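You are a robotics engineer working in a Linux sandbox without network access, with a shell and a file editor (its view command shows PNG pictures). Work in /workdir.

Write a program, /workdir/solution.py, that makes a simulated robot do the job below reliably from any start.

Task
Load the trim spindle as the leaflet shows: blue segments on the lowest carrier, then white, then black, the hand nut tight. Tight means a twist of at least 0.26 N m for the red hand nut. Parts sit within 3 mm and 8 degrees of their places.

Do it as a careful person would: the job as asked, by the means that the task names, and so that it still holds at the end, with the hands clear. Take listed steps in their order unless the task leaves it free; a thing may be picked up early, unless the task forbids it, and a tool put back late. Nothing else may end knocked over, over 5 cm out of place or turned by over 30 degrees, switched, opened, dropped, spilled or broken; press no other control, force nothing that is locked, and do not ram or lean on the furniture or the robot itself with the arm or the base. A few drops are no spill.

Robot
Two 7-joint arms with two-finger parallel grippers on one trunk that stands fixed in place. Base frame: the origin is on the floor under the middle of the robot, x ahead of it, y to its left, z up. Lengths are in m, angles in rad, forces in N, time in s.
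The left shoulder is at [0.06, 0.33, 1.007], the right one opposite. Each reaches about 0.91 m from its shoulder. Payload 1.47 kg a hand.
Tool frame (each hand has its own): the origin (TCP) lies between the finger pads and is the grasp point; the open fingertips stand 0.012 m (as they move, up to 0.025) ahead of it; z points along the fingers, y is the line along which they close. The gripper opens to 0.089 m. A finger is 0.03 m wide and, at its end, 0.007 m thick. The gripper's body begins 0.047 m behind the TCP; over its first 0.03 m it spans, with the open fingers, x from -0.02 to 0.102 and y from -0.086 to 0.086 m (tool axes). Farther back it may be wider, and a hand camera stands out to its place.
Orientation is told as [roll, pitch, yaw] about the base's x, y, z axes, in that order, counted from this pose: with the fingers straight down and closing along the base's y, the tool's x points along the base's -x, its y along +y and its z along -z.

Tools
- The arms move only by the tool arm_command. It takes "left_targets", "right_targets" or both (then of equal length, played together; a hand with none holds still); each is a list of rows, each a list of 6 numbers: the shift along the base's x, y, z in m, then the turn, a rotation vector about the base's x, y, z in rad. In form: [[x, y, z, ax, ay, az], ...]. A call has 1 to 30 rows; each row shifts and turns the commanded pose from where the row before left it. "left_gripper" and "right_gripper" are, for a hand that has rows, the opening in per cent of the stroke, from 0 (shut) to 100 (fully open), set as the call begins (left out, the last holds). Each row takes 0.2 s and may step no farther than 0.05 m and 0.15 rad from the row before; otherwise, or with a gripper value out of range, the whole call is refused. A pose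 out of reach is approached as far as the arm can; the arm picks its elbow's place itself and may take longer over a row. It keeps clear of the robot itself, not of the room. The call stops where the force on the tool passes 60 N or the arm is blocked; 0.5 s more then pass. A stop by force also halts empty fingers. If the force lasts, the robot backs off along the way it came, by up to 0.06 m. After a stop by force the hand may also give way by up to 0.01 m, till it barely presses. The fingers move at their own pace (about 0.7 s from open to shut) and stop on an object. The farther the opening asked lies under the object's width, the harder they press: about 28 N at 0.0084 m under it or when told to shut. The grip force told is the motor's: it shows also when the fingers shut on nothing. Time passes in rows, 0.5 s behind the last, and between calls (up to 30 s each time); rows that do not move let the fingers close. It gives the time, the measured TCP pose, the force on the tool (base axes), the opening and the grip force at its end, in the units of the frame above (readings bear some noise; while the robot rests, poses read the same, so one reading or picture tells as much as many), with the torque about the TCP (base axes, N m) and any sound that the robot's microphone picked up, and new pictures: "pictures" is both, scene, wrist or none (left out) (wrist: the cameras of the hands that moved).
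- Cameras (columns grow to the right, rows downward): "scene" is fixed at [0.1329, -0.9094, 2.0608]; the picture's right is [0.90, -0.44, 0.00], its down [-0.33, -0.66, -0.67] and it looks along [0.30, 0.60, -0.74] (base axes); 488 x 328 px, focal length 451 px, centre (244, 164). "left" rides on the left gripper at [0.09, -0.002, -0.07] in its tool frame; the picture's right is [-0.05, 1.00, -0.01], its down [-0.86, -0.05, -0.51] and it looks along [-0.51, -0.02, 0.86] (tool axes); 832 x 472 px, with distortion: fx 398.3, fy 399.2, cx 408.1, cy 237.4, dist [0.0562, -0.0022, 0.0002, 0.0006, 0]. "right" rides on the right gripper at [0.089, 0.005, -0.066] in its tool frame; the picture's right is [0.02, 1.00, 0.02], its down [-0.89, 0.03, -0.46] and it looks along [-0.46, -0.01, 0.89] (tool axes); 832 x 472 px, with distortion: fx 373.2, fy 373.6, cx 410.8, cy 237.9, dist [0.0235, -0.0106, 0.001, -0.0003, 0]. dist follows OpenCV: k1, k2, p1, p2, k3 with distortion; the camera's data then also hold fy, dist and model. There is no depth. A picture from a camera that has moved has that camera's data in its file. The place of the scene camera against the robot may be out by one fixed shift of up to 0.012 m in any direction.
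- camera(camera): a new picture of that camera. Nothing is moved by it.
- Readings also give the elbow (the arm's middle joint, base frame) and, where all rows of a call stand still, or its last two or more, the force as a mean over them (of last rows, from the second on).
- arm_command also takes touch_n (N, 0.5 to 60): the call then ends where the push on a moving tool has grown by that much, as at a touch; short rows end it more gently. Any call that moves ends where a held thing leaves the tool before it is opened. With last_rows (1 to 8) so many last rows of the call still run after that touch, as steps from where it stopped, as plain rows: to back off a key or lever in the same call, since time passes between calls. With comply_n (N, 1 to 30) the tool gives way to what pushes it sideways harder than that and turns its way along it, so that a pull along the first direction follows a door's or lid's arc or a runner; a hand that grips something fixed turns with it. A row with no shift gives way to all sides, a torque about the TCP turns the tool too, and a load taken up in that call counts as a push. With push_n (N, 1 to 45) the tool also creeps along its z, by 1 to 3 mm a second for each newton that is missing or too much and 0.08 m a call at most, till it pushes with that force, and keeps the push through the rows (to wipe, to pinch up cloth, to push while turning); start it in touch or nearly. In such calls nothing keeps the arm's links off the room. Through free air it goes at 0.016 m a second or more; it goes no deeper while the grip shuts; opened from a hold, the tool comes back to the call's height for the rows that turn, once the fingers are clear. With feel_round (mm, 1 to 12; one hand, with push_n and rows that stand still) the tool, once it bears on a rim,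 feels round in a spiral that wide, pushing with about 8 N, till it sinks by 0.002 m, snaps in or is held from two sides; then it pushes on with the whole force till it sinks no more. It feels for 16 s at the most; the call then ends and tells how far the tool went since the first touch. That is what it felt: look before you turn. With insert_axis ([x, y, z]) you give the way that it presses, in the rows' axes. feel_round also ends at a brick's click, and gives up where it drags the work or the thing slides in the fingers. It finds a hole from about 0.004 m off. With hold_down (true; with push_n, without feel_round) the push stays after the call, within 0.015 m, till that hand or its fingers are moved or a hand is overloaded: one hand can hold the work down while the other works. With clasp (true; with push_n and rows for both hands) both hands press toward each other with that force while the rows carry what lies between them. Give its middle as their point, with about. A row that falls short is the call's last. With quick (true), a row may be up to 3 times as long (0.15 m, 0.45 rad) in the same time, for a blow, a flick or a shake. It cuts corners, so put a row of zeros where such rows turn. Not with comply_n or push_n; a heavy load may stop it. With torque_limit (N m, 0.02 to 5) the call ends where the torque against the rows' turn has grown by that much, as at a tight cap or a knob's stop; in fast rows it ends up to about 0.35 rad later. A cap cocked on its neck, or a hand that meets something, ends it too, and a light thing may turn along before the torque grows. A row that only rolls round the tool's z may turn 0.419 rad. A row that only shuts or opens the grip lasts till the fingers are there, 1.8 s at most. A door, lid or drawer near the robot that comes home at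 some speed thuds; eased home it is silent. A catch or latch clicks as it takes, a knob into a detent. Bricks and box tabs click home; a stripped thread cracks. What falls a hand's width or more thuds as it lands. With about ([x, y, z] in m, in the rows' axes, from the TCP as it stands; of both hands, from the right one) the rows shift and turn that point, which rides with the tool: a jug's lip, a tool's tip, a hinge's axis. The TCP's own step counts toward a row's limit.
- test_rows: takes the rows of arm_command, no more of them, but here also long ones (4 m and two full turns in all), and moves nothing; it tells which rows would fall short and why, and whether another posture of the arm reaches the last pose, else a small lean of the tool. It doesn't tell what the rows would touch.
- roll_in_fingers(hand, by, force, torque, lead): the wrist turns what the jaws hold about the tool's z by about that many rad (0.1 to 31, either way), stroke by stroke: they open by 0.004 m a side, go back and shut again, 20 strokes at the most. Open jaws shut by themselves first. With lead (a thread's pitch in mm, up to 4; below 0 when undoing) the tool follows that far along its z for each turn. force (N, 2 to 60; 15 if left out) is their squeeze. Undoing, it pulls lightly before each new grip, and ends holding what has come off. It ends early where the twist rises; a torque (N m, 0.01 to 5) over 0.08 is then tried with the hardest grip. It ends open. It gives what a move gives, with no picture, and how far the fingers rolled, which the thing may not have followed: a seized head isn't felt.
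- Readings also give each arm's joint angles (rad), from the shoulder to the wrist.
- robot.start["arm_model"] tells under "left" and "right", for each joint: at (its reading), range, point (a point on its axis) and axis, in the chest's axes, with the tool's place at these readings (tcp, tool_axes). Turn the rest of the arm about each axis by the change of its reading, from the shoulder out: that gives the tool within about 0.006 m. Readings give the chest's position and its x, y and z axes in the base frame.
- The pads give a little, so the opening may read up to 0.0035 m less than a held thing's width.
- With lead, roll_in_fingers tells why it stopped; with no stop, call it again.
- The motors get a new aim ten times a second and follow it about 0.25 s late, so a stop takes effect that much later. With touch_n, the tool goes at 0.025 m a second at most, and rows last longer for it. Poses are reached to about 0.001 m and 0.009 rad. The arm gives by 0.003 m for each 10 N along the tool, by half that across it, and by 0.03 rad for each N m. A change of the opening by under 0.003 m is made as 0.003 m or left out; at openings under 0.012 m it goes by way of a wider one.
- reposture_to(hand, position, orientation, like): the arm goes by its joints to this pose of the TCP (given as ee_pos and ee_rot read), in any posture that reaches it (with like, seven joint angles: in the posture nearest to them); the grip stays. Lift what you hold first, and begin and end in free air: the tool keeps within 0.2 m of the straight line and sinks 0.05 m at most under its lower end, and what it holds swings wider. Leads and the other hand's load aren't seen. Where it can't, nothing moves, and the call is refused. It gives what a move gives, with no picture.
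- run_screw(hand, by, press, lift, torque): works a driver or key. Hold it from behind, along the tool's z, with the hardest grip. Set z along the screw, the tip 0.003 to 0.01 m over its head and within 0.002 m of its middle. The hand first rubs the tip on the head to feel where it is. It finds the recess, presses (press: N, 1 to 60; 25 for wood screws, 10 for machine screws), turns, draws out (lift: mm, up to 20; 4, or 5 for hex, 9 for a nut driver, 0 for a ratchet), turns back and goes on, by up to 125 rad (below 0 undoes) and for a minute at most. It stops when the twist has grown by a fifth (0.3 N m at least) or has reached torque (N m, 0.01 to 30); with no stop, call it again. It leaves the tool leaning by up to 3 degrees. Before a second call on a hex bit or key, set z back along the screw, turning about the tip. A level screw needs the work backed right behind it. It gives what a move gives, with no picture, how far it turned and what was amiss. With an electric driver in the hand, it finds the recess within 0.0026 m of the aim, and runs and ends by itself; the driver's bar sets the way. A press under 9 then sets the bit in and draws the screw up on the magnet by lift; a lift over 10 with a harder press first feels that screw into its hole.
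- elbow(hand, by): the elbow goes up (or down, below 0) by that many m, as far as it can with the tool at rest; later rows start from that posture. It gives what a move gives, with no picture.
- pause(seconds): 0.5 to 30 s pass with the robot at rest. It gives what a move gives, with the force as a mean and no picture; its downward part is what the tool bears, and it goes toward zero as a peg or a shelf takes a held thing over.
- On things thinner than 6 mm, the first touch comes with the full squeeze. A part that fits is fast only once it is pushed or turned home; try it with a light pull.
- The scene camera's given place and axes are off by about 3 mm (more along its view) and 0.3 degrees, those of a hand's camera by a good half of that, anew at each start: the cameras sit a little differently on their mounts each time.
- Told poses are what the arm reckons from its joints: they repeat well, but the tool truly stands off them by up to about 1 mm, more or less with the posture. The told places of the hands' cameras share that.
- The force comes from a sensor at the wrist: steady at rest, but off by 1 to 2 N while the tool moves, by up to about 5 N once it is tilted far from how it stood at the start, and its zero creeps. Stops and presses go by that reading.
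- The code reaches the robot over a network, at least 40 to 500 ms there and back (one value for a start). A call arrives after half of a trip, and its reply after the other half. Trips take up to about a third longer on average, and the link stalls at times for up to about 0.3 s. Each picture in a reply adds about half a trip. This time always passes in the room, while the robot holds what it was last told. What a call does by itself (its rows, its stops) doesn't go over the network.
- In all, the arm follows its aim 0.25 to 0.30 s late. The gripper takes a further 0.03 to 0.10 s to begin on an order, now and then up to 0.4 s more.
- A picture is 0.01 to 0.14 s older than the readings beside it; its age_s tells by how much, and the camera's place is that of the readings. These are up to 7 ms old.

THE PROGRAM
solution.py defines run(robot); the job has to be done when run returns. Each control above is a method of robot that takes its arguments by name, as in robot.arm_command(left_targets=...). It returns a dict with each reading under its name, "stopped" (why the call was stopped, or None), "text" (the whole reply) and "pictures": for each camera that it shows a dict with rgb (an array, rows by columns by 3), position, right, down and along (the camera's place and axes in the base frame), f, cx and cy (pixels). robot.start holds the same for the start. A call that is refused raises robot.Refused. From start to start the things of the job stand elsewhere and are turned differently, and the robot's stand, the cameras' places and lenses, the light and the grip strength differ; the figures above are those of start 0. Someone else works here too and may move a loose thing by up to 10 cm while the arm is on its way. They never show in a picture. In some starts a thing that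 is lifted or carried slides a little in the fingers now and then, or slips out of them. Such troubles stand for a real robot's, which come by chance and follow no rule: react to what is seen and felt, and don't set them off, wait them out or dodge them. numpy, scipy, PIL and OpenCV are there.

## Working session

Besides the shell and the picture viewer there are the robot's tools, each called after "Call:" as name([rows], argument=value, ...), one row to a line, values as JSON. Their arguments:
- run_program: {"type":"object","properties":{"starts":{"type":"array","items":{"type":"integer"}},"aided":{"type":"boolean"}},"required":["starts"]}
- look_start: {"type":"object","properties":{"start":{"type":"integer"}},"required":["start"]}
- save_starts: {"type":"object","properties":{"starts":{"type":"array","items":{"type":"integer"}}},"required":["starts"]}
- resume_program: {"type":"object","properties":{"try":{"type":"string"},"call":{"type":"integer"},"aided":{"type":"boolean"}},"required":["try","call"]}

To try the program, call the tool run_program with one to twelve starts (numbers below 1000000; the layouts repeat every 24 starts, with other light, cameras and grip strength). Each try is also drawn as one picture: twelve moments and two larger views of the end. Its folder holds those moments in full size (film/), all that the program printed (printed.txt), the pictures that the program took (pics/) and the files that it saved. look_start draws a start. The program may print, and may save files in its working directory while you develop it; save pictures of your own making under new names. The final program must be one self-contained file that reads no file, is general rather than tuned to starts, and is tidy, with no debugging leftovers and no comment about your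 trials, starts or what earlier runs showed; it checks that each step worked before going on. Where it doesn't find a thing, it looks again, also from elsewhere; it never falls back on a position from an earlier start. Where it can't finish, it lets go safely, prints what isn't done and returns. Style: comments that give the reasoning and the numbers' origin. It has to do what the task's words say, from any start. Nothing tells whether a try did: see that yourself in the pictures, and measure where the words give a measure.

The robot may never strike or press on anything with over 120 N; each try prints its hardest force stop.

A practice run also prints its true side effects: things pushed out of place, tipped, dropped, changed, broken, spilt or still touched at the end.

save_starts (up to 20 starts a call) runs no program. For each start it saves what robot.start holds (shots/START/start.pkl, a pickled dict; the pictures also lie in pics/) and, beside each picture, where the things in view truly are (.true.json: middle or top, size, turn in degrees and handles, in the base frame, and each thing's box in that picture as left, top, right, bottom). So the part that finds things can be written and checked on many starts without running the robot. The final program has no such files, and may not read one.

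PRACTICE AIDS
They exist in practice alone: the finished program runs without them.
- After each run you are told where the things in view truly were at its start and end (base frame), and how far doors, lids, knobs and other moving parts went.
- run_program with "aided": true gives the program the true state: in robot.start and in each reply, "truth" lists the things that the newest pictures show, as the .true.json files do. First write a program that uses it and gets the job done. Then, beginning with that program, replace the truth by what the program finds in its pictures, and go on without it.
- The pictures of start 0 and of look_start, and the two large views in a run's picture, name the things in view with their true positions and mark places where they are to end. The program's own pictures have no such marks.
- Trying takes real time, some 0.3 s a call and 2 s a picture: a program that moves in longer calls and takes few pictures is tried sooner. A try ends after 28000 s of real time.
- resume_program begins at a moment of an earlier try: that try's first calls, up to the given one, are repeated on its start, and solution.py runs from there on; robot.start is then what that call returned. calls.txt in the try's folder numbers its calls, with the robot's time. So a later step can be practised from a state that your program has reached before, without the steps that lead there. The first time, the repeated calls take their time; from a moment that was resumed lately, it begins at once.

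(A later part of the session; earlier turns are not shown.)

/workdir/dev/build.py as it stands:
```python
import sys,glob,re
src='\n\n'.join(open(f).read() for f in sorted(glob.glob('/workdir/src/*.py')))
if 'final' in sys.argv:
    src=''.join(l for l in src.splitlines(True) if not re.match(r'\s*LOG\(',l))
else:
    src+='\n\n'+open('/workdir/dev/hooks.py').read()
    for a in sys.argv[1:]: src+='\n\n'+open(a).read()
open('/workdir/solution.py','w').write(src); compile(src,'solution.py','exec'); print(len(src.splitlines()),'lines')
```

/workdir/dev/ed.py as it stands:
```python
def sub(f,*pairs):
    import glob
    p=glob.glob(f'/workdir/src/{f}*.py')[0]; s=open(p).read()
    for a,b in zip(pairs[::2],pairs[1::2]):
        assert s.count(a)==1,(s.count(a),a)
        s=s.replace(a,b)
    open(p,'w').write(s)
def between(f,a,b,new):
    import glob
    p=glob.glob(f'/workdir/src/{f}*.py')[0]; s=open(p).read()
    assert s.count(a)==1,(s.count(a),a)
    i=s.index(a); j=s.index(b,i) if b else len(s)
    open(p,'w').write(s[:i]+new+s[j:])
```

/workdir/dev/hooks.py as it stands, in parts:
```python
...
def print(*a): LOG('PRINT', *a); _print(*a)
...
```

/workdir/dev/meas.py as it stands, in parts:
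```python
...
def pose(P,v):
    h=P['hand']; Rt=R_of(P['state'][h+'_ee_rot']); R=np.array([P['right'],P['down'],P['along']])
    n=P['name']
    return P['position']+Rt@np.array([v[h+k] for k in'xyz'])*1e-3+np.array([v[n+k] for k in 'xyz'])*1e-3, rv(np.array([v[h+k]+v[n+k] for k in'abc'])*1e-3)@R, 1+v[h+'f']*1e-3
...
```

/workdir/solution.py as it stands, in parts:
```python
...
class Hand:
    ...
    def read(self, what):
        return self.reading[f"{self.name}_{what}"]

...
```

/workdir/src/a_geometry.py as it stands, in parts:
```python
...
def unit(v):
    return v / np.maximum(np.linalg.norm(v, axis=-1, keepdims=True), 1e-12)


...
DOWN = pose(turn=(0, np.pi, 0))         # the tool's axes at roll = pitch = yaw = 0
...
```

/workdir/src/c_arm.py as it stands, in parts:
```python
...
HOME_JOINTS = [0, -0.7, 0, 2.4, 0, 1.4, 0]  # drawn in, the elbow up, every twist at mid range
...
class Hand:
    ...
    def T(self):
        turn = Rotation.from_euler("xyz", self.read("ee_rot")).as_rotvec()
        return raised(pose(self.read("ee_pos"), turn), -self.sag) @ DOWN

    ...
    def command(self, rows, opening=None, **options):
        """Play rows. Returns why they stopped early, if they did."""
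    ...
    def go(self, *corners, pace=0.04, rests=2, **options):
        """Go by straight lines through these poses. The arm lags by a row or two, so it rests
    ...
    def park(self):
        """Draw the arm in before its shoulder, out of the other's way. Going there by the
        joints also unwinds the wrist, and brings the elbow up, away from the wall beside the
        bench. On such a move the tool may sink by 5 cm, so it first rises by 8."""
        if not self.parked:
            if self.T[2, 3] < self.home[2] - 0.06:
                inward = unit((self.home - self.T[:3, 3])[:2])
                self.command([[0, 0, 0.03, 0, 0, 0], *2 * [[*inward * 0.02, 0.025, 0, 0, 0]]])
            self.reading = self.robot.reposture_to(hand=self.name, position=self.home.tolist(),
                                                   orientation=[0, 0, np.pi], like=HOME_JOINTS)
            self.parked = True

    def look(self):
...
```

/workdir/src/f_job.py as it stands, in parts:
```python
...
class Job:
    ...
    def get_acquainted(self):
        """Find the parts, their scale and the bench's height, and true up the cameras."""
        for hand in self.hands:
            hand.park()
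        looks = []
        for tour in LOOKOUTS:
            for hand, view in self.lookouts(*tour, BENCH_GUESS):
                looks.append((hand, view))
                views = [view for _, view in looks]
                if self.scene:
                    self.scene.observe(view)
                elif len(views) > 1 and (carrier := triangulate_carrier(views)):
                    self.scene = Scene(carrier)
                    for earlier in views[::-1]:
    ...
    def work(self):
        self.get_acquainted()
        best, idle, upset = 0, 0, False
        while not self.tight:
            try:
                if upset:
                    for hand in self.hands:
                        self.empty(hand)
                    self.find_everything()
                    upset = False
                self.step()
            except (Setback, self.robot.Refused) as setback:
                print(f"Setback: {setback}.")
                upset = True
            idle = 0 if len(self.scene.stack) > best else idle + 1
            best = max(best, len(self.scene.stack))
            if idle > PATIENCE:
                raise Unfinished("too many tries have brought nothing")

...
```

Call:
run_program(starts=[50], aided=true)

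```text
start 50: the program ran to its end; ended at 165 s after 79 calls; force stops 0; side effects: none; picture: runs/040_start50/film.png
truly, at the start (base frame, m): spindle stand middle [0.707, 0.227, 0.797], turned -47.0 degrees; trim carrier middle [0.546, 0.346, 0.748], turned -85.0 degrees; blue trim segment middle [0.545, -0.089, 0.739], turned 96.0 degrees; blue trim segment middle [0.581, 0.061, 0.739], turned -78.0 degrees; blue trim segment middle [0.705, -0.024, 0.739], turned -87.0 degrees; blue trim segment middle [0.717, 0.103, 0.739], turned -71.0 degrees; trim carrier middle [0.704, 0.378, 0.748], turned -70.0 degrees; white trim segment middle [0.531, 0.021, 0.739], turned -70.0 degrees; white trim segment middle [0.774, 0.053, 0.739], turned 124.0 degrees; white trim segment middle [0.679, 0.06, 0.739], turned -88.0 degrees; white trim segment middle [0.521, 0.107, 0.739], turned -95.0 degrees; trim carrier middle [0.634, 0.584, 0.748], turned -51.0 degrees; black trim segment middle [0.796, -0.064, 0.739], turned 125.0 degrees; black trim segment middle [0.678, -0.109, 0.739], turned -85.0 degrees; black trim segment middle [0.641, -0.044, 0.739], turned 88.0 degrees; black trim segment middle [0.616, 0.095, 0.739], turned -52.0 degrees
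truly, at the end (base frame, m): spindle stand middle [0.646, 0.241, 0.797], turned -58.0 degrees; trim carrier middle [0.546, 0.346, 0.748], turned -85.0 degrees; blue trim segment middle [0.545, -0.089, 0.739], turned 96.0 degrees; blue trim segment middle [0.581, 0.061, 0.739], turned -78.0 degrees; blue trim segment middle [0.705, -0.024, 0.739], turned -87.0 degrees; blue trim segment middle [0.717, 0.103, 0.739], turned -71.0 degrees; trim carrier middle [0.704, 0.378, 0.748], turned -70.0 degrees; white trim segment middle [0.531, 0.021, 0.739], turned -70.0 degrees; white trim segment middle [0.774, 0.053, 0.739], turned 124.0 degrees; white trim segment middle [0.679, 0.06, 0.739], turned -88.0 degrees; white trim segment middle [0.521, 0.107, 0.739], turned -95.0 degrees; trim carrier middle [0.634, 0.584, 0.748], turned -51.0 degrees; black trim segment middle [0.796, -0.064, 0.739], turned 125.0 degrees; black trim segment middle [0.678, -0.109, 0.739], turned -85.0 degrees; black trim segment middle [0.641, -0.044, 0.739], turned 88.0 degrees; black trim segment middle [0.616, 0.095, 0.739], turned -52.0 degrees
Stopped: test over. Not done: putting on 3 x carrier, putting on 4 x blue segment, putting on 4 x white segment, putting on 4 x black segment, putting on 1 x nut, tightening the nut.
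```

```bash
cd /workdir; python dev/build.py; grep -E "stand|slide|short" runs/040_start50/log.txt | cut -c1-110
```

```text
2272 lines
 100.1 v13 MOVE stand at [0.709, 0.224] 43 left lean 0 w 12 tw 0 -> [0.64, 0.242] 43
 124.3 v14 slide 0.0025 5 [6.8, -0.6, -10.2] False 0.0124
 125.5 v14 slide 0.0037 5 [7.0, -1.3, -9.9] False 0.0124
 126.7 v14 slide 0.006 5 [9.3, 0.0, -7.2] False 0.0124
 128.0 v14 slide 0.0089 5 [12.2, -0.9, -6.0] False 0.0128
 132.1 v14 short [ 8.2 -0.1  2.8]mm [-0.3  0.6  0.4]deg
 132.9 v14 MOVE stand at [0.673, 0.24] 44 left lean 0 w 12 tw 0 -> [0.64, 0.242] 32
 150.6 v15 slide 0.0041 5 [3.7, 1.2, -6.8] False 0.0128
 152.8 v15 slide 0.0052 5 [4.5, -0.7, -5.9] False 0.0124
 155.0 v15 slide 0.0061 5 [4.4, -4.1, -5.3] False 0.0124
 159.1 v15 short [-0.8  5.1  6.3]mm [-0.5  0.4 -0. ]deg
```

```bash
cd /workdir/dev; cat > e1.py <<'E'
from ed import *
sub('c','''        if not self.parked:
            if self.T[2, 3] < self.home[2] - 0.06:
                inward = unit((self.home - self.T[:3, 3])[:2])
                self.command([[0, 0, 0.03, 0, 0, 0], *2 * [[*inward * 0.02, 0.025, 0, 0, 0]]])
            self.reading = self.robot.reposture_to(hand=self.name, position=self.home.tolist(),
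                                                   orientation=[0, 0, np.pi], like=HOME_JOINTS)
            self.parked = True
''','''        if self.parked:
            return
        if self.T[2, 3] < self.home[2] - 0.06:
            inward = unit((self.home - self.T[:3, 3])[:2])
            self.command([[0, 0, 0.03, 0, 0, 0], *2 * [[*inward * 0.02, 0.025, 0, 0, 0]]])
        home = dict(position=self.home.tolist(), orientation=[0, 0, np.pi], like=HOME_JOINTS)
        try:
            self.reading = self.robot.reposture_to(hand=self.name, **home)
        except self.robot.Refused:      # it may find a way from nearer by
            self.go(pose(self.home + (0.15, 0, 0), (0, 0, np.pi)) @ DOWN)
            self.reading = self.robot.reposture_to(hand=self.name, **home)
        self.parked = True
''')
sub('f','''        for hand in self.hands:
            hand.park()
        looks = []
''','''        self.scene, looks = None, []
        for hand in self.hands:
            hand.mount, hand.sag = np.eye(4), 0.0
            hand.park()
''','''        self.get_acquainted()
        best, idle''','''        try:
            self.get_acquainted()
        except (Setback, Unfinished, self.robot.Refused) as setback:
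            print(f"Setback: {setback}.")
            self.get_acquainted()
        best, idle''')
E
python e1.py; cd ..; python dev/build.py
```

```text
2282 lines
```

Call:
run_program(starts=[55,61,64,65,66,67,68,69,70,71], aided=true)

```text
start 55: the program ran to its end; ended at 1195 s after 401 calls; force stops 0; side effects: none; picture: runs/041_start55/film.png
truly, at the start (base frame, m): spindle stand middle [0.642, 0.295, 0.79], turned -75.0 degrees; trim carrier middle [0.479, 0.428, 0.746], turned -81.0 degrees; blue trim segment middle [0.664, 0.034, 0.737], turned -74.0 degrees; blue trim segment middle [0.718, -0.091, 0.737], turned -61.0 degrees; blue trim segment middle [0.666, 0.167, 0.737], turned -79.0 degrees; blue trim segment middle [0.787, 0.221, 0.737], turned -81.0 degrees; trim carrier middle [0.681, 0.433, 0.746], turned -82.0 degrees; white trim segment middle [0.612, 0.009, 0.737], turned -74.0 degrees; white trim segment middle [0.713, 0.032, 0.737], turned 106.0 degrees; white trim segment middle [0.741, -0.044, 0.737], turned 96.0 degrees; white trim segment middle [0.722, 0.166, 0.737], turned -77.0 degrees; trim carrier middle [0.616, 0.604, 0.746], turned -89.0 degrees; black trim segment middle [0.571, 0.078, 0.737], turned 133.0 degrees; black trim segment middle [0.623, 0.141, 0.737], turned -76.0 degrees; black trim segment middle [0.778, 0.051, 0.737], turned -50.0 degrees; black trim segment middle [0.564, 0.006, 0.737], turned 118.0 degrees
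truly, at the end (base frame, m): spindle stand middle [0.643, 0.297, 0.79], turned -72.0 degrees; trim carrier middle [0.644, 0.297, 0.791], turned -73.0 degrees; blue trim segment middle [0.603, 0.284, 0.756], turned 107.0 degrees; blue trim segment middle [0.656, 0.256, 0.756], turned -163.0 degrees; trim carrier middle [0.643, 0.297, 0.761], turned -73.0 degrees; white trim segment middle [0.657, 0.257, 0.786], turned -162.0 degrees; white trim segment middle [0.604, 0.284, 0.786], turned 107.0 degrees; trim carrier middle [0.644, 0.297, 0.821], turned -162.0 degrees; black trim segment middle [0.657, 0.257, 0.816], turned -162.0 degrees; black trim segment middle [0.683, 0.309, 0.816], turned -72.0 degrees; black trim segment middle [0.631, 0.336, 0.816], turned 18.0 degrees; black trim segment middle [0.604, 0.284, 0.816], turned 108.0 degrees; red hand nut middle [0.643, 0.297, 0.846], turned 66.0 degrees
Setback: the fingers have no proper hold of the carrier.
The spindle is loaded and its nut is tight.

start 61: the program ran to its end; ended at 1562 s after 480 calls; force stops 0; side effects: none; picture: runs/041_start61/film.png
truly, at the start (base frame, m): spindle stand middle [0.719, 0.034, 0.792], turned -89.0 degrees; trim carrier middle [0.611, 0.182, 0.748], turned -112.0 degrees; blue trim segment middle [0.686, -0.085, 0.739], turned 72.0 degrees; blue trim segment middle [0.747, -0.351, 0.739], turned -72.0 degrees; blue trim segment middle [0.565, -0.172, 0.739], turned 99.0 degrees; blue trim segment middle [0.729, -0.135, 0.739], turned -67.0 degrees; trim carrier middle [0.748, 0.185, 0.748], turned -83.0 degrees; white trim segment middle [0.659, -0.295, 0.739], turned 66.0 degrees; white trim segment middle [0.564, 0.064, 0.739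], turned -48.0 degrees; white trim segment middle [0.537, -0.251, 0.739], turned -97.0 degrees; white trim segment middle [0.717, -0.231, 0.739], turned -112.0 degrees; trim carrier middle [0.868, 0.315, 0.748], turned -96.0 degrees; black trim segment middle [0.627, -0.179, 0.739], turned -93.0 degrees; black trim segment middle [0.561, -0.331, 0.739], turned -73.0 degrees; black trim segment middle [0.488, -0.201, 0.739], turned 56.0 degrees; black trim segment middle [0.62, -0.086, 0.739], turned -87.0 degrees
truly, at the end (base frame, m): spindle stand middle [0.602, 0.049, 0.792], turned -65.0 degrees; trim carrier middle [0.602, 0.049, 0.763], turned -154.0 degrees; blue trim segment middle [0.584, 0.086, 0.758], turned 26.0 degrees; blue trim segment middle [0.565, 0.031, 0.758], turned 116.0 degrees; blue trim segment middle [0.621, 0.012, 0.758], turned -154.0 degrees; trim carrier middle [0.602, 0.049, 0.793], turned -65.0 degrees; white trim segment middle [0.565, 0.031, 0.788], turned 116.0 degrees; white trim segment middle [0.585, 0.086, 0.788], turned 26.0 degrees; white trim segment middle [0.62, 0.012, 0.788], turned -155.0 degrees; trim carrier middle [0.602, 0.049, 0.822], turned -154.0 degrees; black trim segment middle [0.62, 0.012, 0.817], turned -154.0 degrees; black trim segment middle [0.565, 0.031, 0.817], turned 115.0 degrees; black trim segment middle [0.584, 0.085, 0.817], turned 26.0 degrees; black trim segment middle [0.639, 0.067, 0.817], turned -64.0 degrees; red hand nut middle [0.602, 0.049, 0.847], turned 53.0 degrees; runner block middle [0.518, -0.412, 0.744], turned -119.0 degrees
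Setback: the blue segment slipped out of the fingers.
The spindle is loaded and its nut is tight.

start 64: the program ran to its end; ended at 1165 s after 411 calls; force stops 0; side effects: none; picture: runs/041_start64/film.png
truly, at the start (base frame, m): spindle stand middle [0.676, 0.067, 0.797], turned -107.0 degrees; trim carrier middle [0.607, 0.226, 0.751], turned -93.0 degrees; blue trim segment middle [0.57, -0.254, 0.741], turned 64.0 degrees; blue trim segment middle [0.673, -0.271, 0.741], turned -90.0 degrees; blue trim segment middle [0.693, -0.181, 0.741], turned 82.0 degrees; blue trim segment middle [0.749, -0.081, 0.741], turned -71.0 degrees; trim carrier middle [0.768, 0.215, 0.751], turned -83.0 degrees; white trim segment middle [0.766, -0.189, 0.741], turned -97.0 degrees; white trim segment middle [0.587, -0.134, 0.741], turned -113.0 degrees; white trim segment middle [0.631, -0.052, 0.741], turned -118.0 degrees; white trim segment middle [0.519, -0.284, 0.741], turned -90.0 degrees; trim carrier middle [0.735, 0.384, 0.751], turned -89.0 degrees; black trim segment middle [0.505, -0.153, 0.741], turned -95.0 degrees; black trim segment middle [0.698, -0.062, 0.741], turned -82.0 degrees; black trim segment middle [0.565, -0.043, 0.741], turned -104.0 degrees; black trim segment middle [0.714, -0.303, 0.741], turned -82.0 degrees
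truly, at the end (base frame, m): spindle stand middle [0.593, 0.089, 0.797], turned -82.0 degrees; trim carrier middle [0.593, 0.089, 0.766], turned -85.0 degrees; trim carrier middle [0.593, 0.088, 0.829], turned -82.0 degrees; trim carrier middle [0.593, 0.089, 0.798], turned -84.0 degrees; black trim segment middle [0.636, 0.094, 0.824], turned -83.0 degrees; black trim segment middle [0.587, 0.131, 0.824], turned 8.0 degrees; black trim segment middle [0.55, 0.083, 0.824], turned 97.0 degrees; black trim segment middle [0.599, 0.046, 0.824], turned -172.0 degrees; red hand nut middle [0.593, 0.089, 0.855], turned -17.0 degrees; runner block middle [0.561, -0.411, 0.746], turned -145.0 degrees; end stop middle [0.626, -0.44, 0.746], turned -96.0 degrees; cavity insert middle [0.629, -0.482, 0.745], turned -2.0 degrees
The spindle is loaded and its nut is tight.

start 65: the program ran to its end; ended at 1185 s after 412 calls; force stops 0; side effects: none; picture: runs/041_start65/film.png
truly, at the start (base frame, m): spindle stand middle [0.668, 0.249, 0.811], turned -79.0 degrees; trim carrier middle [0.509, 0.341, 0.763], turned -88.0 degrees; blue trim segment middle [0.698, -0.138, 0.753], turned -81.0 degrees; blue trim segment middle [0.616, 0.082, 0.753], turned -80.0 degrees; blue trim segment middle [0.649, -0.027, 0.753], turned -64.0 degrees; blue trim segment middle [0.543, -0.012, 0.753], turned 120.0 degrees; trim carrier middle [0.656, 0.409, 0.763], turned -57.0 degrees; white trim segment middle [0.577, 0.019, 0.753], turned -82.0 degrees; white trim segment middle [0.636, -0.111, 0.753], turned 86.0 degrees; white trim segment middle [0.701, 0.11, 0.753], turned -47.0 degrees; white trim segment middle [0.553, -0.104, 0.753], turned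 100.0 degrees; trim carrier middle [0.492, 0.544, 0.763], turned -75.0 degrees; black trim segment middle [0.711, 0.023, 0.753], turned 66.0 degrees; black trim segment middle [0.778, 0.126, 0.753], turned -71.0 degrees; black trim segment middle [0.564, 0.111, 0.753], turned -109.0 degrees; black trim segment middle [0.757, -0.061, 0.753], turned -45.0 degrees
truly, at the end (base frame, m): spindle stand middle [0.639, 0.251, 0.811], turned -56.0 degrees; trim carrier middle [0.64, 0.251, 0.812], turned -55.0 degrees; blue trim segment middle [0.601, 0.226, 0.774], turned 124.0 degrees; trim carrier middle [0.639, 0.251, 0.779], turned -57.0 degrees; white trim segment middle [0.665, 0.214, 0.806], turned -145.0 degrees; white trim segment middle [0.603, 0.226, 0.806], turned 124.0 degrees; trim carrier middle [0.64, 0.251, 0.844], turned -146.0 degrees; black trim segment middle [0.603, 0.226, 0.838], turned 125.0 degrees; black trim segment middle [0.677, 0.276, 0.838], turned -56.0 degrees; black trim segment middle [0.664, 0.214, 0.838], turned -146.0 degrees; black trim segment middle [0.614, 0.288, 0.838], turned 35.0 degrees; red hand nut middle [0.639, 0.251, 0.87], turned -157.0 degrees; runner block middle [0.636, -0.262, 0.758], turned -27.0 degrees
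Setback: the carrier slipped out of the fingers.
The spindle is loaded and its nut is tight.

start 66: the program ran to its end; ended at 1251 s after 452 calls; force stops 0; side effects: none; picture: runs/041_start66/film.png
truly, at the start (base frame, m): spindle stand middle [0.709, 0.133, 0.808], turned -106.0 degrees; trim carrier middle [0.581, 0.281, 0.761], turned -104.0 degrees; blue trim segment middle [0.572, -0.008, 0.751], turned -73.0 degrees; blue trim segment middle [0.752, -0.077, 0.751], turned -124.0 degrees; blue trim segment middle [0.772, 0.019, 0.751], turned 88.0 degrees; blue trim segment middle [0.555, -0.117, 0.751], turned -101.0 degrees; trim carrier middle [0.723, 0.274, 0.761], turned -107.0 degrees; white trim segment middle [0.694, 0.013, 0.751], turned 100.0 degrees; white trim segment middle [0.59, -0.169, 0.751], turned -85.0 degrees; white trim segment middle [0.639, -0.208, 0.751], turned 106.0 degrees; white trim segment middle [0.82, -0.219, 0.751], turned -125.0 degrees; trim carrier middle [0.581, 0.48, 0.761], turned -73.0 degrees; black trim segment middle [0.62, -0.093, 0.751], turned -106.0 degrees; black trim segment middle [0.702, -0.191, 0.751], turned -97.0 degrees; black trim segment middle [0.687, -0.087, 0.751], turned 109.0 degrees; black trim segment middle [0.632, 0.029, 0.751], turned -62.0 degrees
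truly, at the end (base frame, m): spindle stand middle [0.601, 0.132, 0.808], turned -81.0 degrees; trim carrier middle [0.601, 0.132, 0.777], turned -83.0 degrees; blue trim segment middle [0.555, 0.126, 0.771], turned 97.0 degrees; blue trim segment middle [0.607, 0.086, 0.771], turned -172.0 degrees; trim carrier middle [0.601, 0.131, 0.809], turned -81.0 degrees; white trim segment middle [0.608, 0.086, 0.804], turned -171.0 degrees; white trim segment middle [0.557, 0.125, 0.804], turned 99.0 degrees; trim carrier middle [0.601, 0.132, 0.842], turned -81.0 degrees; black trim segment middle [0.646, 0.139, 0.836], turned -81.0 degrees; black trim segment middle [0.556, 0.125, 0.836], turned 99.0 degrees; black trim segment middle [0.594, 0.177, 0.836], turned 9.0 degrees; black trim segment middle [0.607, 0.087, 0.836], turned -171.0 degrees; red hand nut middle [0.601, 0.132, 0.869], turned 12.0 degrees; runner block middle [0.609, -0.31, 0.755], turned -119.0 degrees
The spindle is loaded and its nut is tight.

start 67: the program ran to its end; ended at 1235 s after 409 calls; force stops 0; side effects: none; picture: runs/041_start67/film.png
truly, at the start (base frame, m): spindle stand middle [0.678, 0.275, 0.811], turned -93.0 degrees; trim carrier middle [0.505, 0.409, 0.764], turned -104.0 degrees; blue trim segment middle [0.805, 0.018, 0.755], turned 114.0 degrees; blue trim segment middle [0.734, 0.092, 0.755], turned 112.0 degrees; blue trim segment middle [0.663, 0.165, 0.755], turned -61.0 degrees; blue trim segment middle [0.738, -0.038, 0.755], turned 74.0 degrees; trim carrier middle [0.672, 0.437, 0.764], turned -73.0 degrees; white trim segment middle [0.544, 0.02, 0.755], turned -94.0 degrees; white trim segment middle [0.642, -0.072,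 0.755], turned 103.0 degrees; white trim segment middle [0.653, 0.064, 0.755], turned -74.0 degrees; white trim segment middle [0.753, 0.154, 0.755], turned 119.0 degrees; trim carrier middle [0.58, 0.611, 0.764], turned -111.0 degrees; black trim segment middle [0.57, 0.104, 0.755], turned 97.0 degrees; black trim segment middle [0.611, 0.024, 0.755], turned 109.0 degrees; black trim segment middle [0.495, 0.166, 0.755], turned 106.0 degrees; black trim segment middle [0.595, -0.058, 0.755], turned -96.0 degrees
truly, at the end (base frame, m): spindle stand middle [0.634, 0.274, 0.811], turned -69.0 degrees; trim carrier middle [0.634, 0.274, 0.812], turned -159.0 degrees; blue trim segment middle [0.594, 0.256, 0.775], turned 114.0 degrees; blue trim segment middle [0.652, 0.235, 0.775], turned -155.0 degrees; trim carrier middle [0.634, 0.274, 0.78], turned -66.0 degrees; white trim segment middle [0.649, 0.233, 0.806], turned -160.0 degrees; white trim segment middle [0.593, 0.259, 0.806], turned 111.0 degrees; trim carrier middle [0.633, 0.274, 0.843], turned -159.0 degrees; black trim segment middle [0.649, 0.234, 0.838], turned -159.0 degrees; black trim segment middle [0.674, 0.29, 0.838], turned -68.0 degrees; black trim segment middle [0.593, 0.258, 0.838], turned 111.0 degrees; black trim segment middle [0.618, 0.314, 0.838], turned 21.0 degrees; red hand nut middle [0.634, 0.274, 0.869], turned -62.0 degrees; runner block middle [0.648, -0.181, 0.759], turned -54.0 degrees
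Setback: the fingers have no proper hold of the blue segment.
Setback: the white segment slipped out of the fingers.
The spindle is loaded and its nut is tight.

start 68: the program ran to its end; ended at 1244 s after 451 calls; force stops 0; side effects: none; picture: runs/041_start68/film.png
truly, at the start (base frame, m): spindle stand middle [0.746, 0.148, 0.804], turned -96.0 degrees; trim carrier middle [0.586, 0.261, 0.758], turned -95.0 degrees; blue trim segment middle [0.707, -0.218, 0.748], turned -81.0 degrees; blue trim segment middle [0.585, -0.12, 0.748], turned 110.0 degrees; blue trim segment middle [0.785, -0.059, 0.748], turned 80.0 degrees; blue trim segment middle [0.683, -0.077, 0.748], turned 115.0 degrees; trim carrier middle [0.748, 0.327, 0.758], turned -87.0 degrees; white trim segment middle [0.552, -0.211, 0.748], turned 70.0 degrees; white trim segment middle [0.642, 0.01, 0.748], turned -78.0 degrees; white trim segment middle [0.74, 0.037, 0.748], turned 114.0 degrees; white trim segment middle [0.694, 0.016, 0.748], turned 91.0 degrees; trim carrier middle [0.671, 0.466, 0.758], turned -74.0 degrees; black trim segment middle [0.661, -0.238, 0.748], turned 102.0 degrees; black trim segment middle [0.637, -0.087, 0.748], turned 94.0 degrees; black trim segment middle [0.581, 0.019, 0.748], turned -88.0 degrees; black trim segment middle [0.749, -0.187, 0.748], turned -106.0 degrees
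truly, at the end (base frame, m): spindle stand middle [0.612, 0.135, 0.804], turned -70.0 degrees; trim carrier middle [0.612, 0.135, 0.773], turned -72.0 degrees; blue trim segment middle [0.625, 0.093, 0.768], turned -162.0 degrees; blue trim segment middle [0.57, 0.121, 0.768], turned 108.0 degrees; trim carrier middle [0.612, 0.135, 0.837], turned -70.0 degrees; white trim segment middle [0.571, 0.121, 0.8], turned 108.0 degrees; white trim segment middle [0.627, 0.094, 0.8], turned -161.0 degrees; trim carrier middle [0.612, 0.135, 0.805], turned -71.0 degrees; black trim segment middle [0.627, 0.094, 0.831], turned -160.0 degrees; black trim segment middle [0.571, 0.12, 0.831], turned 110.0 degrees; black trim segment middle [0.653, 0.15, 0.831], turned -71.0 degrees; black trim segment middle [0.597, 0.176, 0.831], turned 20.0 degrees; red hand nut middle [0.612, 0.135, 0.863], turned 145.0 degrees; end stop middle [0.661, -0.31, 0.752], turned -116.0 degrees
The spindle is loaded and its nut is tight.

start 69: the program ran to its end; ended at 1357 s after 431 calls; force stops 0; side effects: none; picture: runs/041_start69/film.png
truly, at the start (base frame, m): spindle stand middle [0.687, 0.233, 0.811], turned -64.0 degrees; trim carrier middle [0.559, 0.358, 0.764], turned -80.0 degrees; blue trim segment middle [0.569, -0.078, 0.755], turned -67.0 degrees; blue trim segment middle [0.546, 0.085, 0.755], turned -81.0 degrees; blue trim segment middle [0.874, -0.061, 0.755], turned 71.0 degrees; blue trim segment middle [0.717, -0.18, 0.755], turned -101.0 degrees; trim carrier middle [0.705, 0.369, 0.764], turned -102.0 degrees; white trim segment middle [0.556, 0.009, 0.755], turned -114.0 degrees; white trim segment middle [0.638, -0.155, 0.755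], turned -117.0 degrees; white trim segment middle [0.722, 0.082, 0.755], turned 93.0 degrees; white trim segment middle [0.781, 0.022, 0.755], turned -126.0 degrees; trim carrier middle [0.651, 0.544, 0.764], turned -58.0 degrees; black trim segment middle [0.632, 0.066, 0.755], turned -95.0 degrees; black trim segment middle [0.669, -0.028, 0.755], turned -66.0 degrees; black trim segment middle [0.768, 0.104, 0.755], turned -85.0 degrees; black trim segment middle [0.704, -0.018, 0.755], turned -80.0 degrees
truly, at the end (base frame, m): spindle stand middle [0.639, 0.235, 0.811], turned -47.0 degrees; trim carrier middle [0.639, 0.235, 0.812], turned -48.0 degrees; blue trim segment middle [0.668, 0.202, 0.775], turned -140.0 degrees; blue trim segment middle [0.605, 0.206, 0.775], turned 131.0 degrees; trim carrier middle [0.639, 0.235, 0.78], turned -139.0 degrees; white trim segment middle [0.668, 0.203, 0.807], turned -138.0 degrees; white trim segment middle [0.606, 0.205, 0.807], turned 132.0 degrees; trim carrier middle [0.639, 0.235, 0.844], turned -47.0 degrees; black trim segment middle [0.67, 0.203, 0.839], turned -137.0 degrees; black trim segment middle [0.609, 0.267, 0.839], turned 43.0 degrees; black trim segment middle [0.671, 0.266, 0.839], turned -47.0 degrees; black trim segment middle [0.607, 0.205, 0.839], turned 133.0 degrees; red hand nut middle [0.639, 0.235, 0.87], turned -112.0 degrees
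The spindle is loaded and its nut is tight.

start 70: the program ran to its end; ended at 1486 s after 477 calls; force stops 0; side effects: none; picture: runs/041_start70/film.png
truly, at the start (base frame, m): spindle stand middle [0.723, 0.206, 0.789], turned -88.0 degrees; trim carrier middle [0.58, 0.391, 0.746], turned -72.0 degrees; blue trim segment middle [0.57, 0.0, 0.737], turned -112.0 degrees; blue trim segment middle [0.729, -0.063, 0.737], turned -86.0 degrees; blue trim segment middle [0.713, 0.078, 0.737], turned -85.0 degrees; blue trim segment middle [0.751, 0.085, 0.737], turned -88.0 degrees; trim carrier middle [0.731, 0.388, 0.746], turned -82.0 degrees; white trim segment middle [0.574, -0.112, 0.737], turned -56.0 degrees; white trim segment middle [0.599, 0.065, 0.737], turned -87.0 degrees; white trim segment middle [0.671, -0.005, 0.737], turned -73.0 degrees; white trim segment middle [0.801, -0.101, 0.737], turned 61.0 degrees; trim carrier middle [0.683, 0.562, 0.746], turned -81.0 degrees; black trim segment middle [0.609, -0.019, 0.737], turned -95.0 degrees; black trim segment middle [0.632, -0.14, 0.737], turned -36.0 degrees; black trim segment middle [0.627, 0.123, 0.737], turned -67.0 degrees; black trim segment middle [0.815, 0.003, 0.737], turned 75.0 degrees
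truly, at the end (base frame, m): spindle stand middle [0.639, 0.226, 0.789], turned -56.0 degrees; trim carrier middle [0.639, 0.226, 0.761], turned -60.0 degrees; blue trim segment middle [0.66, 0.191, 0.756], turned -150.0 degrees; blue trim segment middle [0.603, 0.206, 0.756], turned 120.0 degrees; trim carrier middle [0.64, 0.226, 0.79], turned -56.0 degrees; white trim segment middle [0.662, 0.192, 0.785], turned -147.0 degrees; white trim segment middle [0.605, 0.203, 0.785], turned 123.0 degrees; trim carrier middle [0.639, 0.226, 0.82], turned -144.0 degrees; black trim segment middle [0.664, 0.193, 0.815], turned -144.0 degrees; black trim segment middle [0.616, 0.259, 0.815], turned 36.0 degrees; black trim segment middle [0.673, 0.25, 0.815], turned -54.0 degrees; black trim segment middle [0.606, 0.202, 0.815], turned 126.0 degrees; red hand nut middle [0.639, 0.226, 0.844], turned -160.0 degrees
Setback: the fingers have no proper hold of the blue segment.
Setback: the black segment is not where it was.
Setback: the black segment is not where it was.
The spindle is loaded and its nut is tight.

start 71: the program ran to its end; ended at 1314 s after 440 calls; force stops 0; side effects: none; picture: runs/041_start71/film.png
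truly, at the start (base frame, m): spindle stand middle [0.684, 0.115, 0.804], turned -98.0 degrees; trim carrier middle [0.612, 0.246, 0.758], turned -79.0 degrees; blue trim segment middle [0.595, -0.034, 0.748], turned -93.0 degrees; blue trim segment middle [0.684, -0.136, 0.748], turned -109.0 degrees; blue trim segment middle [0.544, -0.235, 0.748], turned -87.0 degrees; blue trim segment middle [0.775, 0.052, 0.748], turned -96.0 degrees; trim carrier middle [0.758, 0.279, 0.758], turned -80.0 degrees; white trim segment middle [0.518, 0.007, 0.748], turned -76.0 degrees; white trim segment middle [0.788, -0.238, 0.748], turned -59.0 degrees; white trim segment middle [0.6, -0.181, 0.748], turned 76.0 degrees; white trim segment middle [0.52, -0.078, 0.748], turned 113.0 degrees; trim carrier middle [0.59, 0.421, 0.758], turned -76.0 degrees; black trim segment middle [0.641, -0.045, 0.748], turned -114.0 degrees; black trim segment middle [0.689, -0.213, 0.748], turned 113.0 degrees; black trim segment middle [0.774, -0.064, 0.748], turned 31.0 degrees; black trim segment middle [0.558, -0.142, 0.748], turned -87.0 degrees
truly, at the end (base frame, m): spindle stand middle [0.601, 0.065, 0.804], turned -64.0 degrees; trim carrier middle [0.6, 0.065, 0.773], turned -65.0 degrees; trim carrier middle [0.6, 0.065, 0.836], turned -64.0 degrees; white trim segment middle [0.621, 0.027, 0.799], turned -153.0 degrees; trim carrier middle [0.601, 0.065, 0.805], turned -154.0 degrees; black trim segment middle [0.619, 0.025, 0.83], turned -154.0 degrees; black trim segment middle [0.64, 0.084, 0.83], turned -64.0 degrees; black trim segment middle [0.561, 0.045, 0.83], turned 116.0 degrees; black trim segment middle [0.582, 0.104, 0.83], turned 26.0 degrees; red hand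 nut middle [0.601, 0.065, 0.861], turned -169.0 degrees; runner block middle [0.566, -0.352, 0.754], turned -139.0 degrees; end stop middle [0.662, -0.412, 0.753], turned -108.0 degrees
Setback: the stand has been moved.
The spindle is loaded and its nut is tight.
```

```bash
cd /workdir; for d in runs/034* runs/041*; do echo -n "${d#runs/} "; grep -h "twists" $d/log.txt | cut -d' ' -f2- | cut -c1-120 | tr '\n' ' '; grep -h "seated nut" $d/log.txt | sed 's/.*seated nut//' | cut -c1-32; done; grep -h -c thud runs/041*/calls_log.txt | tr '\n' ' '; grep -E "MOVE stand" runs/041*/log.txt | cut -c6-130
```

```text
034_start53 v97 twists [0.26 0.17 0.17 0.45] -0.01 0.0029  0.6754 [ 0.5 -0.3  0.7]mm [ 0.1
034_start56 v132 twists [0.41 0.52] 0 0.0026  0.5756 [ 0.2 -1.3  0.6]mm [ 0.3
034_start57 v95 twists [0.32 0.49] -0.01 0.003  0.5543 [0.2 0.2 0.6]mm [ 0.2  0
034_start58 v90 twists [0.44 0.57] 0 0.003  0.7089 [ 0.1 -0.7  0.9]mm [0.2 
034_start59 v91 twists [0.45] -0.02 0.003  0.6769 [-0.1 -0.6  0.9]mm [-0.3
034_start60 v93 twists [0.33 0.39] -0.01 0.0025  0.7651 [ 0.1 -0.3  0.6]mm [-0.4
034_start62 v97 twists [0.33 0.22 0.29 0.26 0.08 0.27 0.4  0.27 0.51] 0 0.0029  0.6587 [-0.4 -0.2  0.3]mm [ 0. 
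034_start63 v90 twists [0.33 0.4 ] 0.02 0.003  0.5934 [0.3 0.2 0.6]mm [-0.  -0
041_start55 v92 twists [0.34 0.3  0.18 0.36 0.3  0.39] 0 0.0017  0.61 [-1.1  0.1  0.8]mm [-0.1 -
041_start61 v112 twists [0.41 0.22 0.45] 0.01 0.0022  0.6941 [ 0.3 -0.3  0.5]mm [0.1 
041_start64 v89 twists [0.3  0.45] 0.02 0.0029  0.6472 [-1.3 -0.2  0.8]mm [-0.1
041_start65 v94 twists [0.38 0.57] 0 0.0029  0.5807 [-0.7 -0.1  0.6]mm [-0.4
041_start66 v93 twists [0.3 0.4] 0 0.0029  0.7382 [ 0.2 -0.6  0.4]mm [ 0.4
041_start67 v95 twists [0.37 0.44] -0.01 0.0028  0.7019 [ 0.8 -0.4  0.8]mm [0.2 
041_start68 v93 twists [0.43 0.51] 0.02 0.0029  0.6693 [-0.5 -0.7  0.9]mm [-0.1
041_start69 v92 twists [0.17 0.16 0.34 0.46] 0 0.0017  0.6355 [-0.5 -0.7  1. ]mm [0. 0
041_start70 v111 twists [0.31 0.19 0.1  0.13 0.36 0.37] 0 0.0002  0.5375 [-0.3 -0.2  0.2]mm [ 0. 
041_start71 v93 twists [0.47] -0.02 0.003  0.7489 [-0.1  0.7  0.1]mm [-0.2
0 0 0 0 0 0 0 0 0 0 041_start55/log.txt:  99.7 v13 MOVE stand at [0.646, 0.295] 17 left lean 0 w 11 tw 0 -> [0.64, 0.298] 30
041_start61/log.txt: 155.7 v15 MOVE stand at [0.721, 0.034] 0 left lean 20 w 11 tw 0 -> [0.6, 0.05] 25
041_start64/log.txt: 130.4 v15 MOVE stand at [0.676, 0.067] -17 left lean 0 w 12 tw 0 -> [0.592, 0.09] 8
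041_start65/log.txt: 103.6 v13 MOVE stand at [0.67, 0.249] 11 left lean 0 w 12 tw 0 -> [0.64, 0.25] 36
041_start66/log.txt: 133.5 v15 MOVE stand at [0.71, 0.132] -16 left lean 0 w 12 tw 0 -> [0.6, 0.13] 9
041_start67/log.txt: 101.4 v13 MOVE stand at [0.678, 0.275] -4 left lean 0 w 12 tw 0 -> [0.632, 0.274] 21
041_start68/log.txt: 126.5 v15 MOVE stand at [0.744, 0.148] -5 left lean 20 w 12 tw 0 -> [0.608, 0.13] 20
041_start69/log.txt: 111.0 v13 MOVE stand at [0.688, 0.231] 27 left lean 0 w 12 tw 0 -> [0.64, 0.234] 40
041_start70/log.txt: 110.2 v13 MOVE stand at [0.724, 0.202] 2 left lean 0 w 11 tw 0 -> [0.64, 0.226] 27
041_start71/log.txt: 108.6 v13 MOVE stand at [0.685, 0.115] -8 left lean 0 w 12 tw 0 -> [0.608, 0.114] 17
041_start71/log.txt: 152.5 v16 MOVE stand at [0.653, 0.065] 14 left lean 0 w 12 tw 0 -> [0.6, 0.066] 27
```

```bash
cd /workdir; python dev/build.py final; grep -n "LOG\|pickle\|open(\|truth" solution.py; awk 'length>100{print FILENAME": "FNR": "length}' solution.py; python -m pyflakes solution.py 2>&1 | head; python - <<'E'
import ast,re
src=open('solution.py').read(); t=ast.parse(src)
# unused locals / functions / constants
for f in ast.walk(t):
    if isinstance(f,ast.FunctionDef):
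        st={n.id for n in ast.walk(f) if isinstance(n,ast.Name) and isinstance(n.ctx,ast.Store)}|{a.arg for a in f.args.args}
        ld={n.id for n in ast.walk(f) if isinstance(n,ast.Name) and isinstance(n.ctx,ast.Load)}
        u=st-ld-{'_','self'}
        if u: print('unused in',f.name,u)
names=[n.name for n in ast.walk(t) if isinstance(n,(ast.FunctionDef,ast.ClassDef))]+[x.id for n in t.body if isinstance(n,ast.Assign) for tt in n.targets for x in ast.walk(tt) if isinstance(x,ast.Name)]+[a.asname or a.name for n in t.body if isinstance(n,(ast.Import,ast.ImportFrom)) for a in n.names]
for n in names:
    if len(re.findall(r'\b'+n+r'\b',src))<2: print('unused',n)
E
grep -n -i -E "start [0-9]|trial|earlier run|debug|todo|test" solution.py | cut -c1-140
```

```text
2207 lines
solution.py: 625: 101
solution.py: 1323: 101
solution.py: 1526: 101
solution.py: 1777: 102
python3.13: No module named pyflakes
unused in inside {'y', 'z'}
unused __str__
686:        trials = [part.at(part.T @ yawed(a * DEG)) for a in range(-30, 60, 15)]
687:        supports = [fit(trial, views, spread(xy=0.5, yaw=4), others) for trial in trials]
688:        support, part.T = max(supports), trials[np.argmax(supports)].T
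720:            trials = [Part(Carrier, pose((s - 1) * (part.T[:3, 3] - eye)) @ part.T, s, "red")
722:            supports = [fit(trial, [other], spread(xy=1)) for trial in trials]
723:            best = trials[np.argmax(supports)]
1143:        for _, trial in guesses:
1144:            if sum(apart(T, trial.T) < 0.02 and np.allclose(T[2, :3], trial.T[2, :3])
1147:            near = [other for other in self.parts if apart(other.T, trial.T) < 0.13]
1148:            if showing := self.showing(trial, looks, near):
1149:                tried.append(trial.T)
1151:                    support = fit(trial, showing, doubt, near)
1153:                finds.append((support * min(len(self.showing(trial, looks, near)) / 2, 1), trial))
1158:    def showing(self, trial, looks, near):
1161:        core = trial.points(trial.shape.core)
1162:        if (self.clear[cells_of(core)].mean() < 0.8 or trial.bottom() < self.bench - 3 * MM
1165:        alike = [part for part in near if part.shape is trial.shape and part not in self.carriers]
1171:                glare = trial.shape is Segment and colour == "white"
1172:                if view.share(bare, seen) > 0.3 or colour != trial.colour and not glare:
```

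```bash
cd /workdir && awk 'length>100 {print FILENAME": "FNR": "$0}' solution.py src/*.py; wc -l solution.py; cat dev/build.py
```

```text
solution.py: 625:     return sorted([(best[i, j], x[i], y[j], yaws[scores[:, i, j].argmax()]) for i, j in peaks])[::-1]
solution.py: 1323:         yield (0, 0, z if flat or part.roll() < 0 else 2.2), (90 + side) * DEG, Segment.grip_width, 0
solution.py: 1526:         plain = inv(part.unrolled()) if part.overturned() else pose((0, 0, 0.015 * abs(part.roll())))
solution.py: 1777:             if (hand.reaches(at_height(T, scene.aloft), 30) and all(apart(T, U) > 0.04 for U in tried)
src/b_vision.py: 263:     return sorted([(best[i, j], x[i], y[j], yaws[scores[:, i, j].argmax()]) for i, j in peaks])[::-1]
src/b_vision.py: 401:     LOG("mount", len(sightings), len(tips), mount(best), misfits(0 * best)[:-9].std(), misfits(best)[:-9].std(), misfits(best)[-9:-6] * 0.4)
src/e_plan.py: 62:         yield (0, 0, z if flat or part.roll() < 0 else 2.2), (90 + side) * DEG, Segment.grip_width, 0
src/e_plan.py: 265:         plain = inv(part.unrolled()) if part.overturned() else pose((0, 0, 0.015 * abs(part.roll())))
src/f_job.py: 88:         LOG("way", len(way), apart(way[1:], way[:-1]).sum(), np.round((way[::3, 2, 3] - self.scene.bench) * 1e3).astype(int))
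src/f_job.py: 154:             if (hand.reaches(at_height(T, scene.aloft), 30) and all(apart(T, U) > 0.04 for U in tried)
src/f_job.py: 254:         LOG("post", turn / DEG, [round(wrap(yaw_of(c.T) - yaw_of(post.T), QUARTER) / DEG, 1) for c in scene.carriers])
src/f_job.py: 417:                 LOG("down", hand.held, hand.reading["stopped"], inv(goal) @ hand.T) if hand.reading["stopped"] and force == 8 and hand.T[2, 3] > end[2, 3] + 8 * MM else 0
src/f_job.py: 453:             LOG("roll", nut, (hand.reading["stopped"], hand.reading.get("fingers rolled")), inv(goal) @ hand.T)
src/f_job.py: 468:             LOG("undo", hand.reading["stopped"], hand.reading.get("fingers rolled"), hand.read("width"), hand.T)
2207 solution.py
import sys,glob,re
src='\n\n'.join(open(f).read() for f in sorted(glob.glob('/workdir/src/*.py')))
if 'final' in sys.argv:
    src=''.join(l for l in src.splitlines(True) if not re.match(r'\s*LOG\(',l))
else:
    src+='\n\n'+open('/workdir/dev/hooks.py').read()
    for a in sys.argv[1:]: src+='\n\n'+open(a).read()
open('/workdir/solution.py','w').write(src); compile(src,'solution.py','exec'); print(len(src.splitlines()),'lines')
```

```bash
cd /workdir && sed -n 250,265p src/b_vision.py; echo ----; sed -n 52,66p src/e_plan.py; echo ----; sed -n 258,270p src/e_plan.py; echo ----; sed -n 148,158p src/f_job.py
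```

```text
    at, direction = ((outline[:, k] + 1j * outline[:, k + 1]) for k in (0, 3))
    at = at * MM / (x[1] - x[0])
    half = int(abs(at).max()) + 2
    scores = []
    for turn in np.exp(1j * yaws):
        kernel = np.zeros((2 * half + 1, 2 * half + 1), np.complex64)
        cells = np.rint([(at * turn).real, (at * turn).imag]).astype(int) + half
        np.add.at(kernel, tuple(cells), -(direction * turn) ** 2 / len(at))
        scores.append(sum(cv2.filter2D(f(field), -1, f(kernel), borderType=cv2.BORDER_CONSTANT)
                          for f in (np.real, np.imag)))
    scores = np.array(scores)
    best = scores.max(0)
    peaks = np.argwhere((best == ndimage.maximum_filter(best, 5)) & (best > least))
    return sorted([(best[i, j], x[i], y[j], yaws[scores[:, i, j].argmax()]) for i, j in peaks])[::-1]


----
        step = 90 if part.shape is Stand else 180 if on_rim else 15 if fine else 30
        heights = (z, 86) if part.shape is Stand else (z,)      # over a second carrier's hub
        for height, yaw in product(heights, range(0, 360, step)):
            yield (0, 0, height), yaw * DEG, part.shape.grip_width, 0
        return
    slants = (list(product((0, 18, -18), (0, 25, -25, 38, -38, 50, -50))) if fine
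              else [(0, 0), (18, 0), (-18, 0), (18, 25), (-18, -25)])
    for side in (90, -90):
        # End to end; on its round back, one end is under 5 mm high. Or across the band,
        # whose curve adds 2 mm to its width.
        yield (0, 0, z if flat or part.roll() < 0 else 2.2), (90 + side) * DEG, Segment.grip_width, 0
        for at, twist in slants:
            yield (on_band(at * DEG, z, -1) * (flat, 1, 1), (at * flat + side) * DEG,
                   2 * BAND_HALF + 2, twist * DEG)

----
        spots = self.free_spots(part, np.arange(-180, 180, 30) * DEG,
                                [(self.scene.stand.T, self.scene.stand.T), *keep_off])
        taken = np.transpose([self.reaches(hand, spots @ grip.T, self.AMPLE)
                              for hand, grip in takers])
        spots, taken = spots[taken.any(1)], taken[taken.any(1)]
        obstacles = self.obstacles([part], self.margin + 5 * MM)
        # What can't be righted from where it lies is moved as it is, to where there is more room.
        plain = inv(part.unrolled()) if part.overturned() else pose((0, 0, 0.015 * abs(part.roll())))
        ways = [(hand, grip, release) for hand, grip in givers for release in rightings(part, grip)]
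        for hand, grip, release in ways + [(hand, grip, plain) for hand, grip in givers]:
            points = np.vstack([grip.points, part.at(inv(grip.T)).hull()])
            tools = raised(spots @ release @ grip.T, 2 * MM)
            untried = self.scene.failures(tools) == 0
----
        scene, opening = self.scene, 0.02
        room = depth_in(scene.work_area() & ~covered(scene.parts, 0))[::8, ::8].ravel()
        tools = poses_at(MAP[::8, ::8].reshape(-1, 2), scene.bench + fingertip(opening), [np.pi])
        obstacles = Obstacles(scene, scene.parts, 10 * MM, Obstacles.STEEP)
        tried = []
        for T in tools[np.argsort(-room)[:300], 0] @ DOWN:
            if (hand.reaches(at_height(T, scene.aloft), 30) and all(apart(T, U) > 0.04 for U in tried)
                    and obstacles.admit(hand, raised(T, 2 * MM), hand_points(opening))):
                tried.append(T)
                self.fly(hand, at_height(T, scene.aloft))
                hand.go(raised(T, 0.04), opening=opening, pace=0.025)
```

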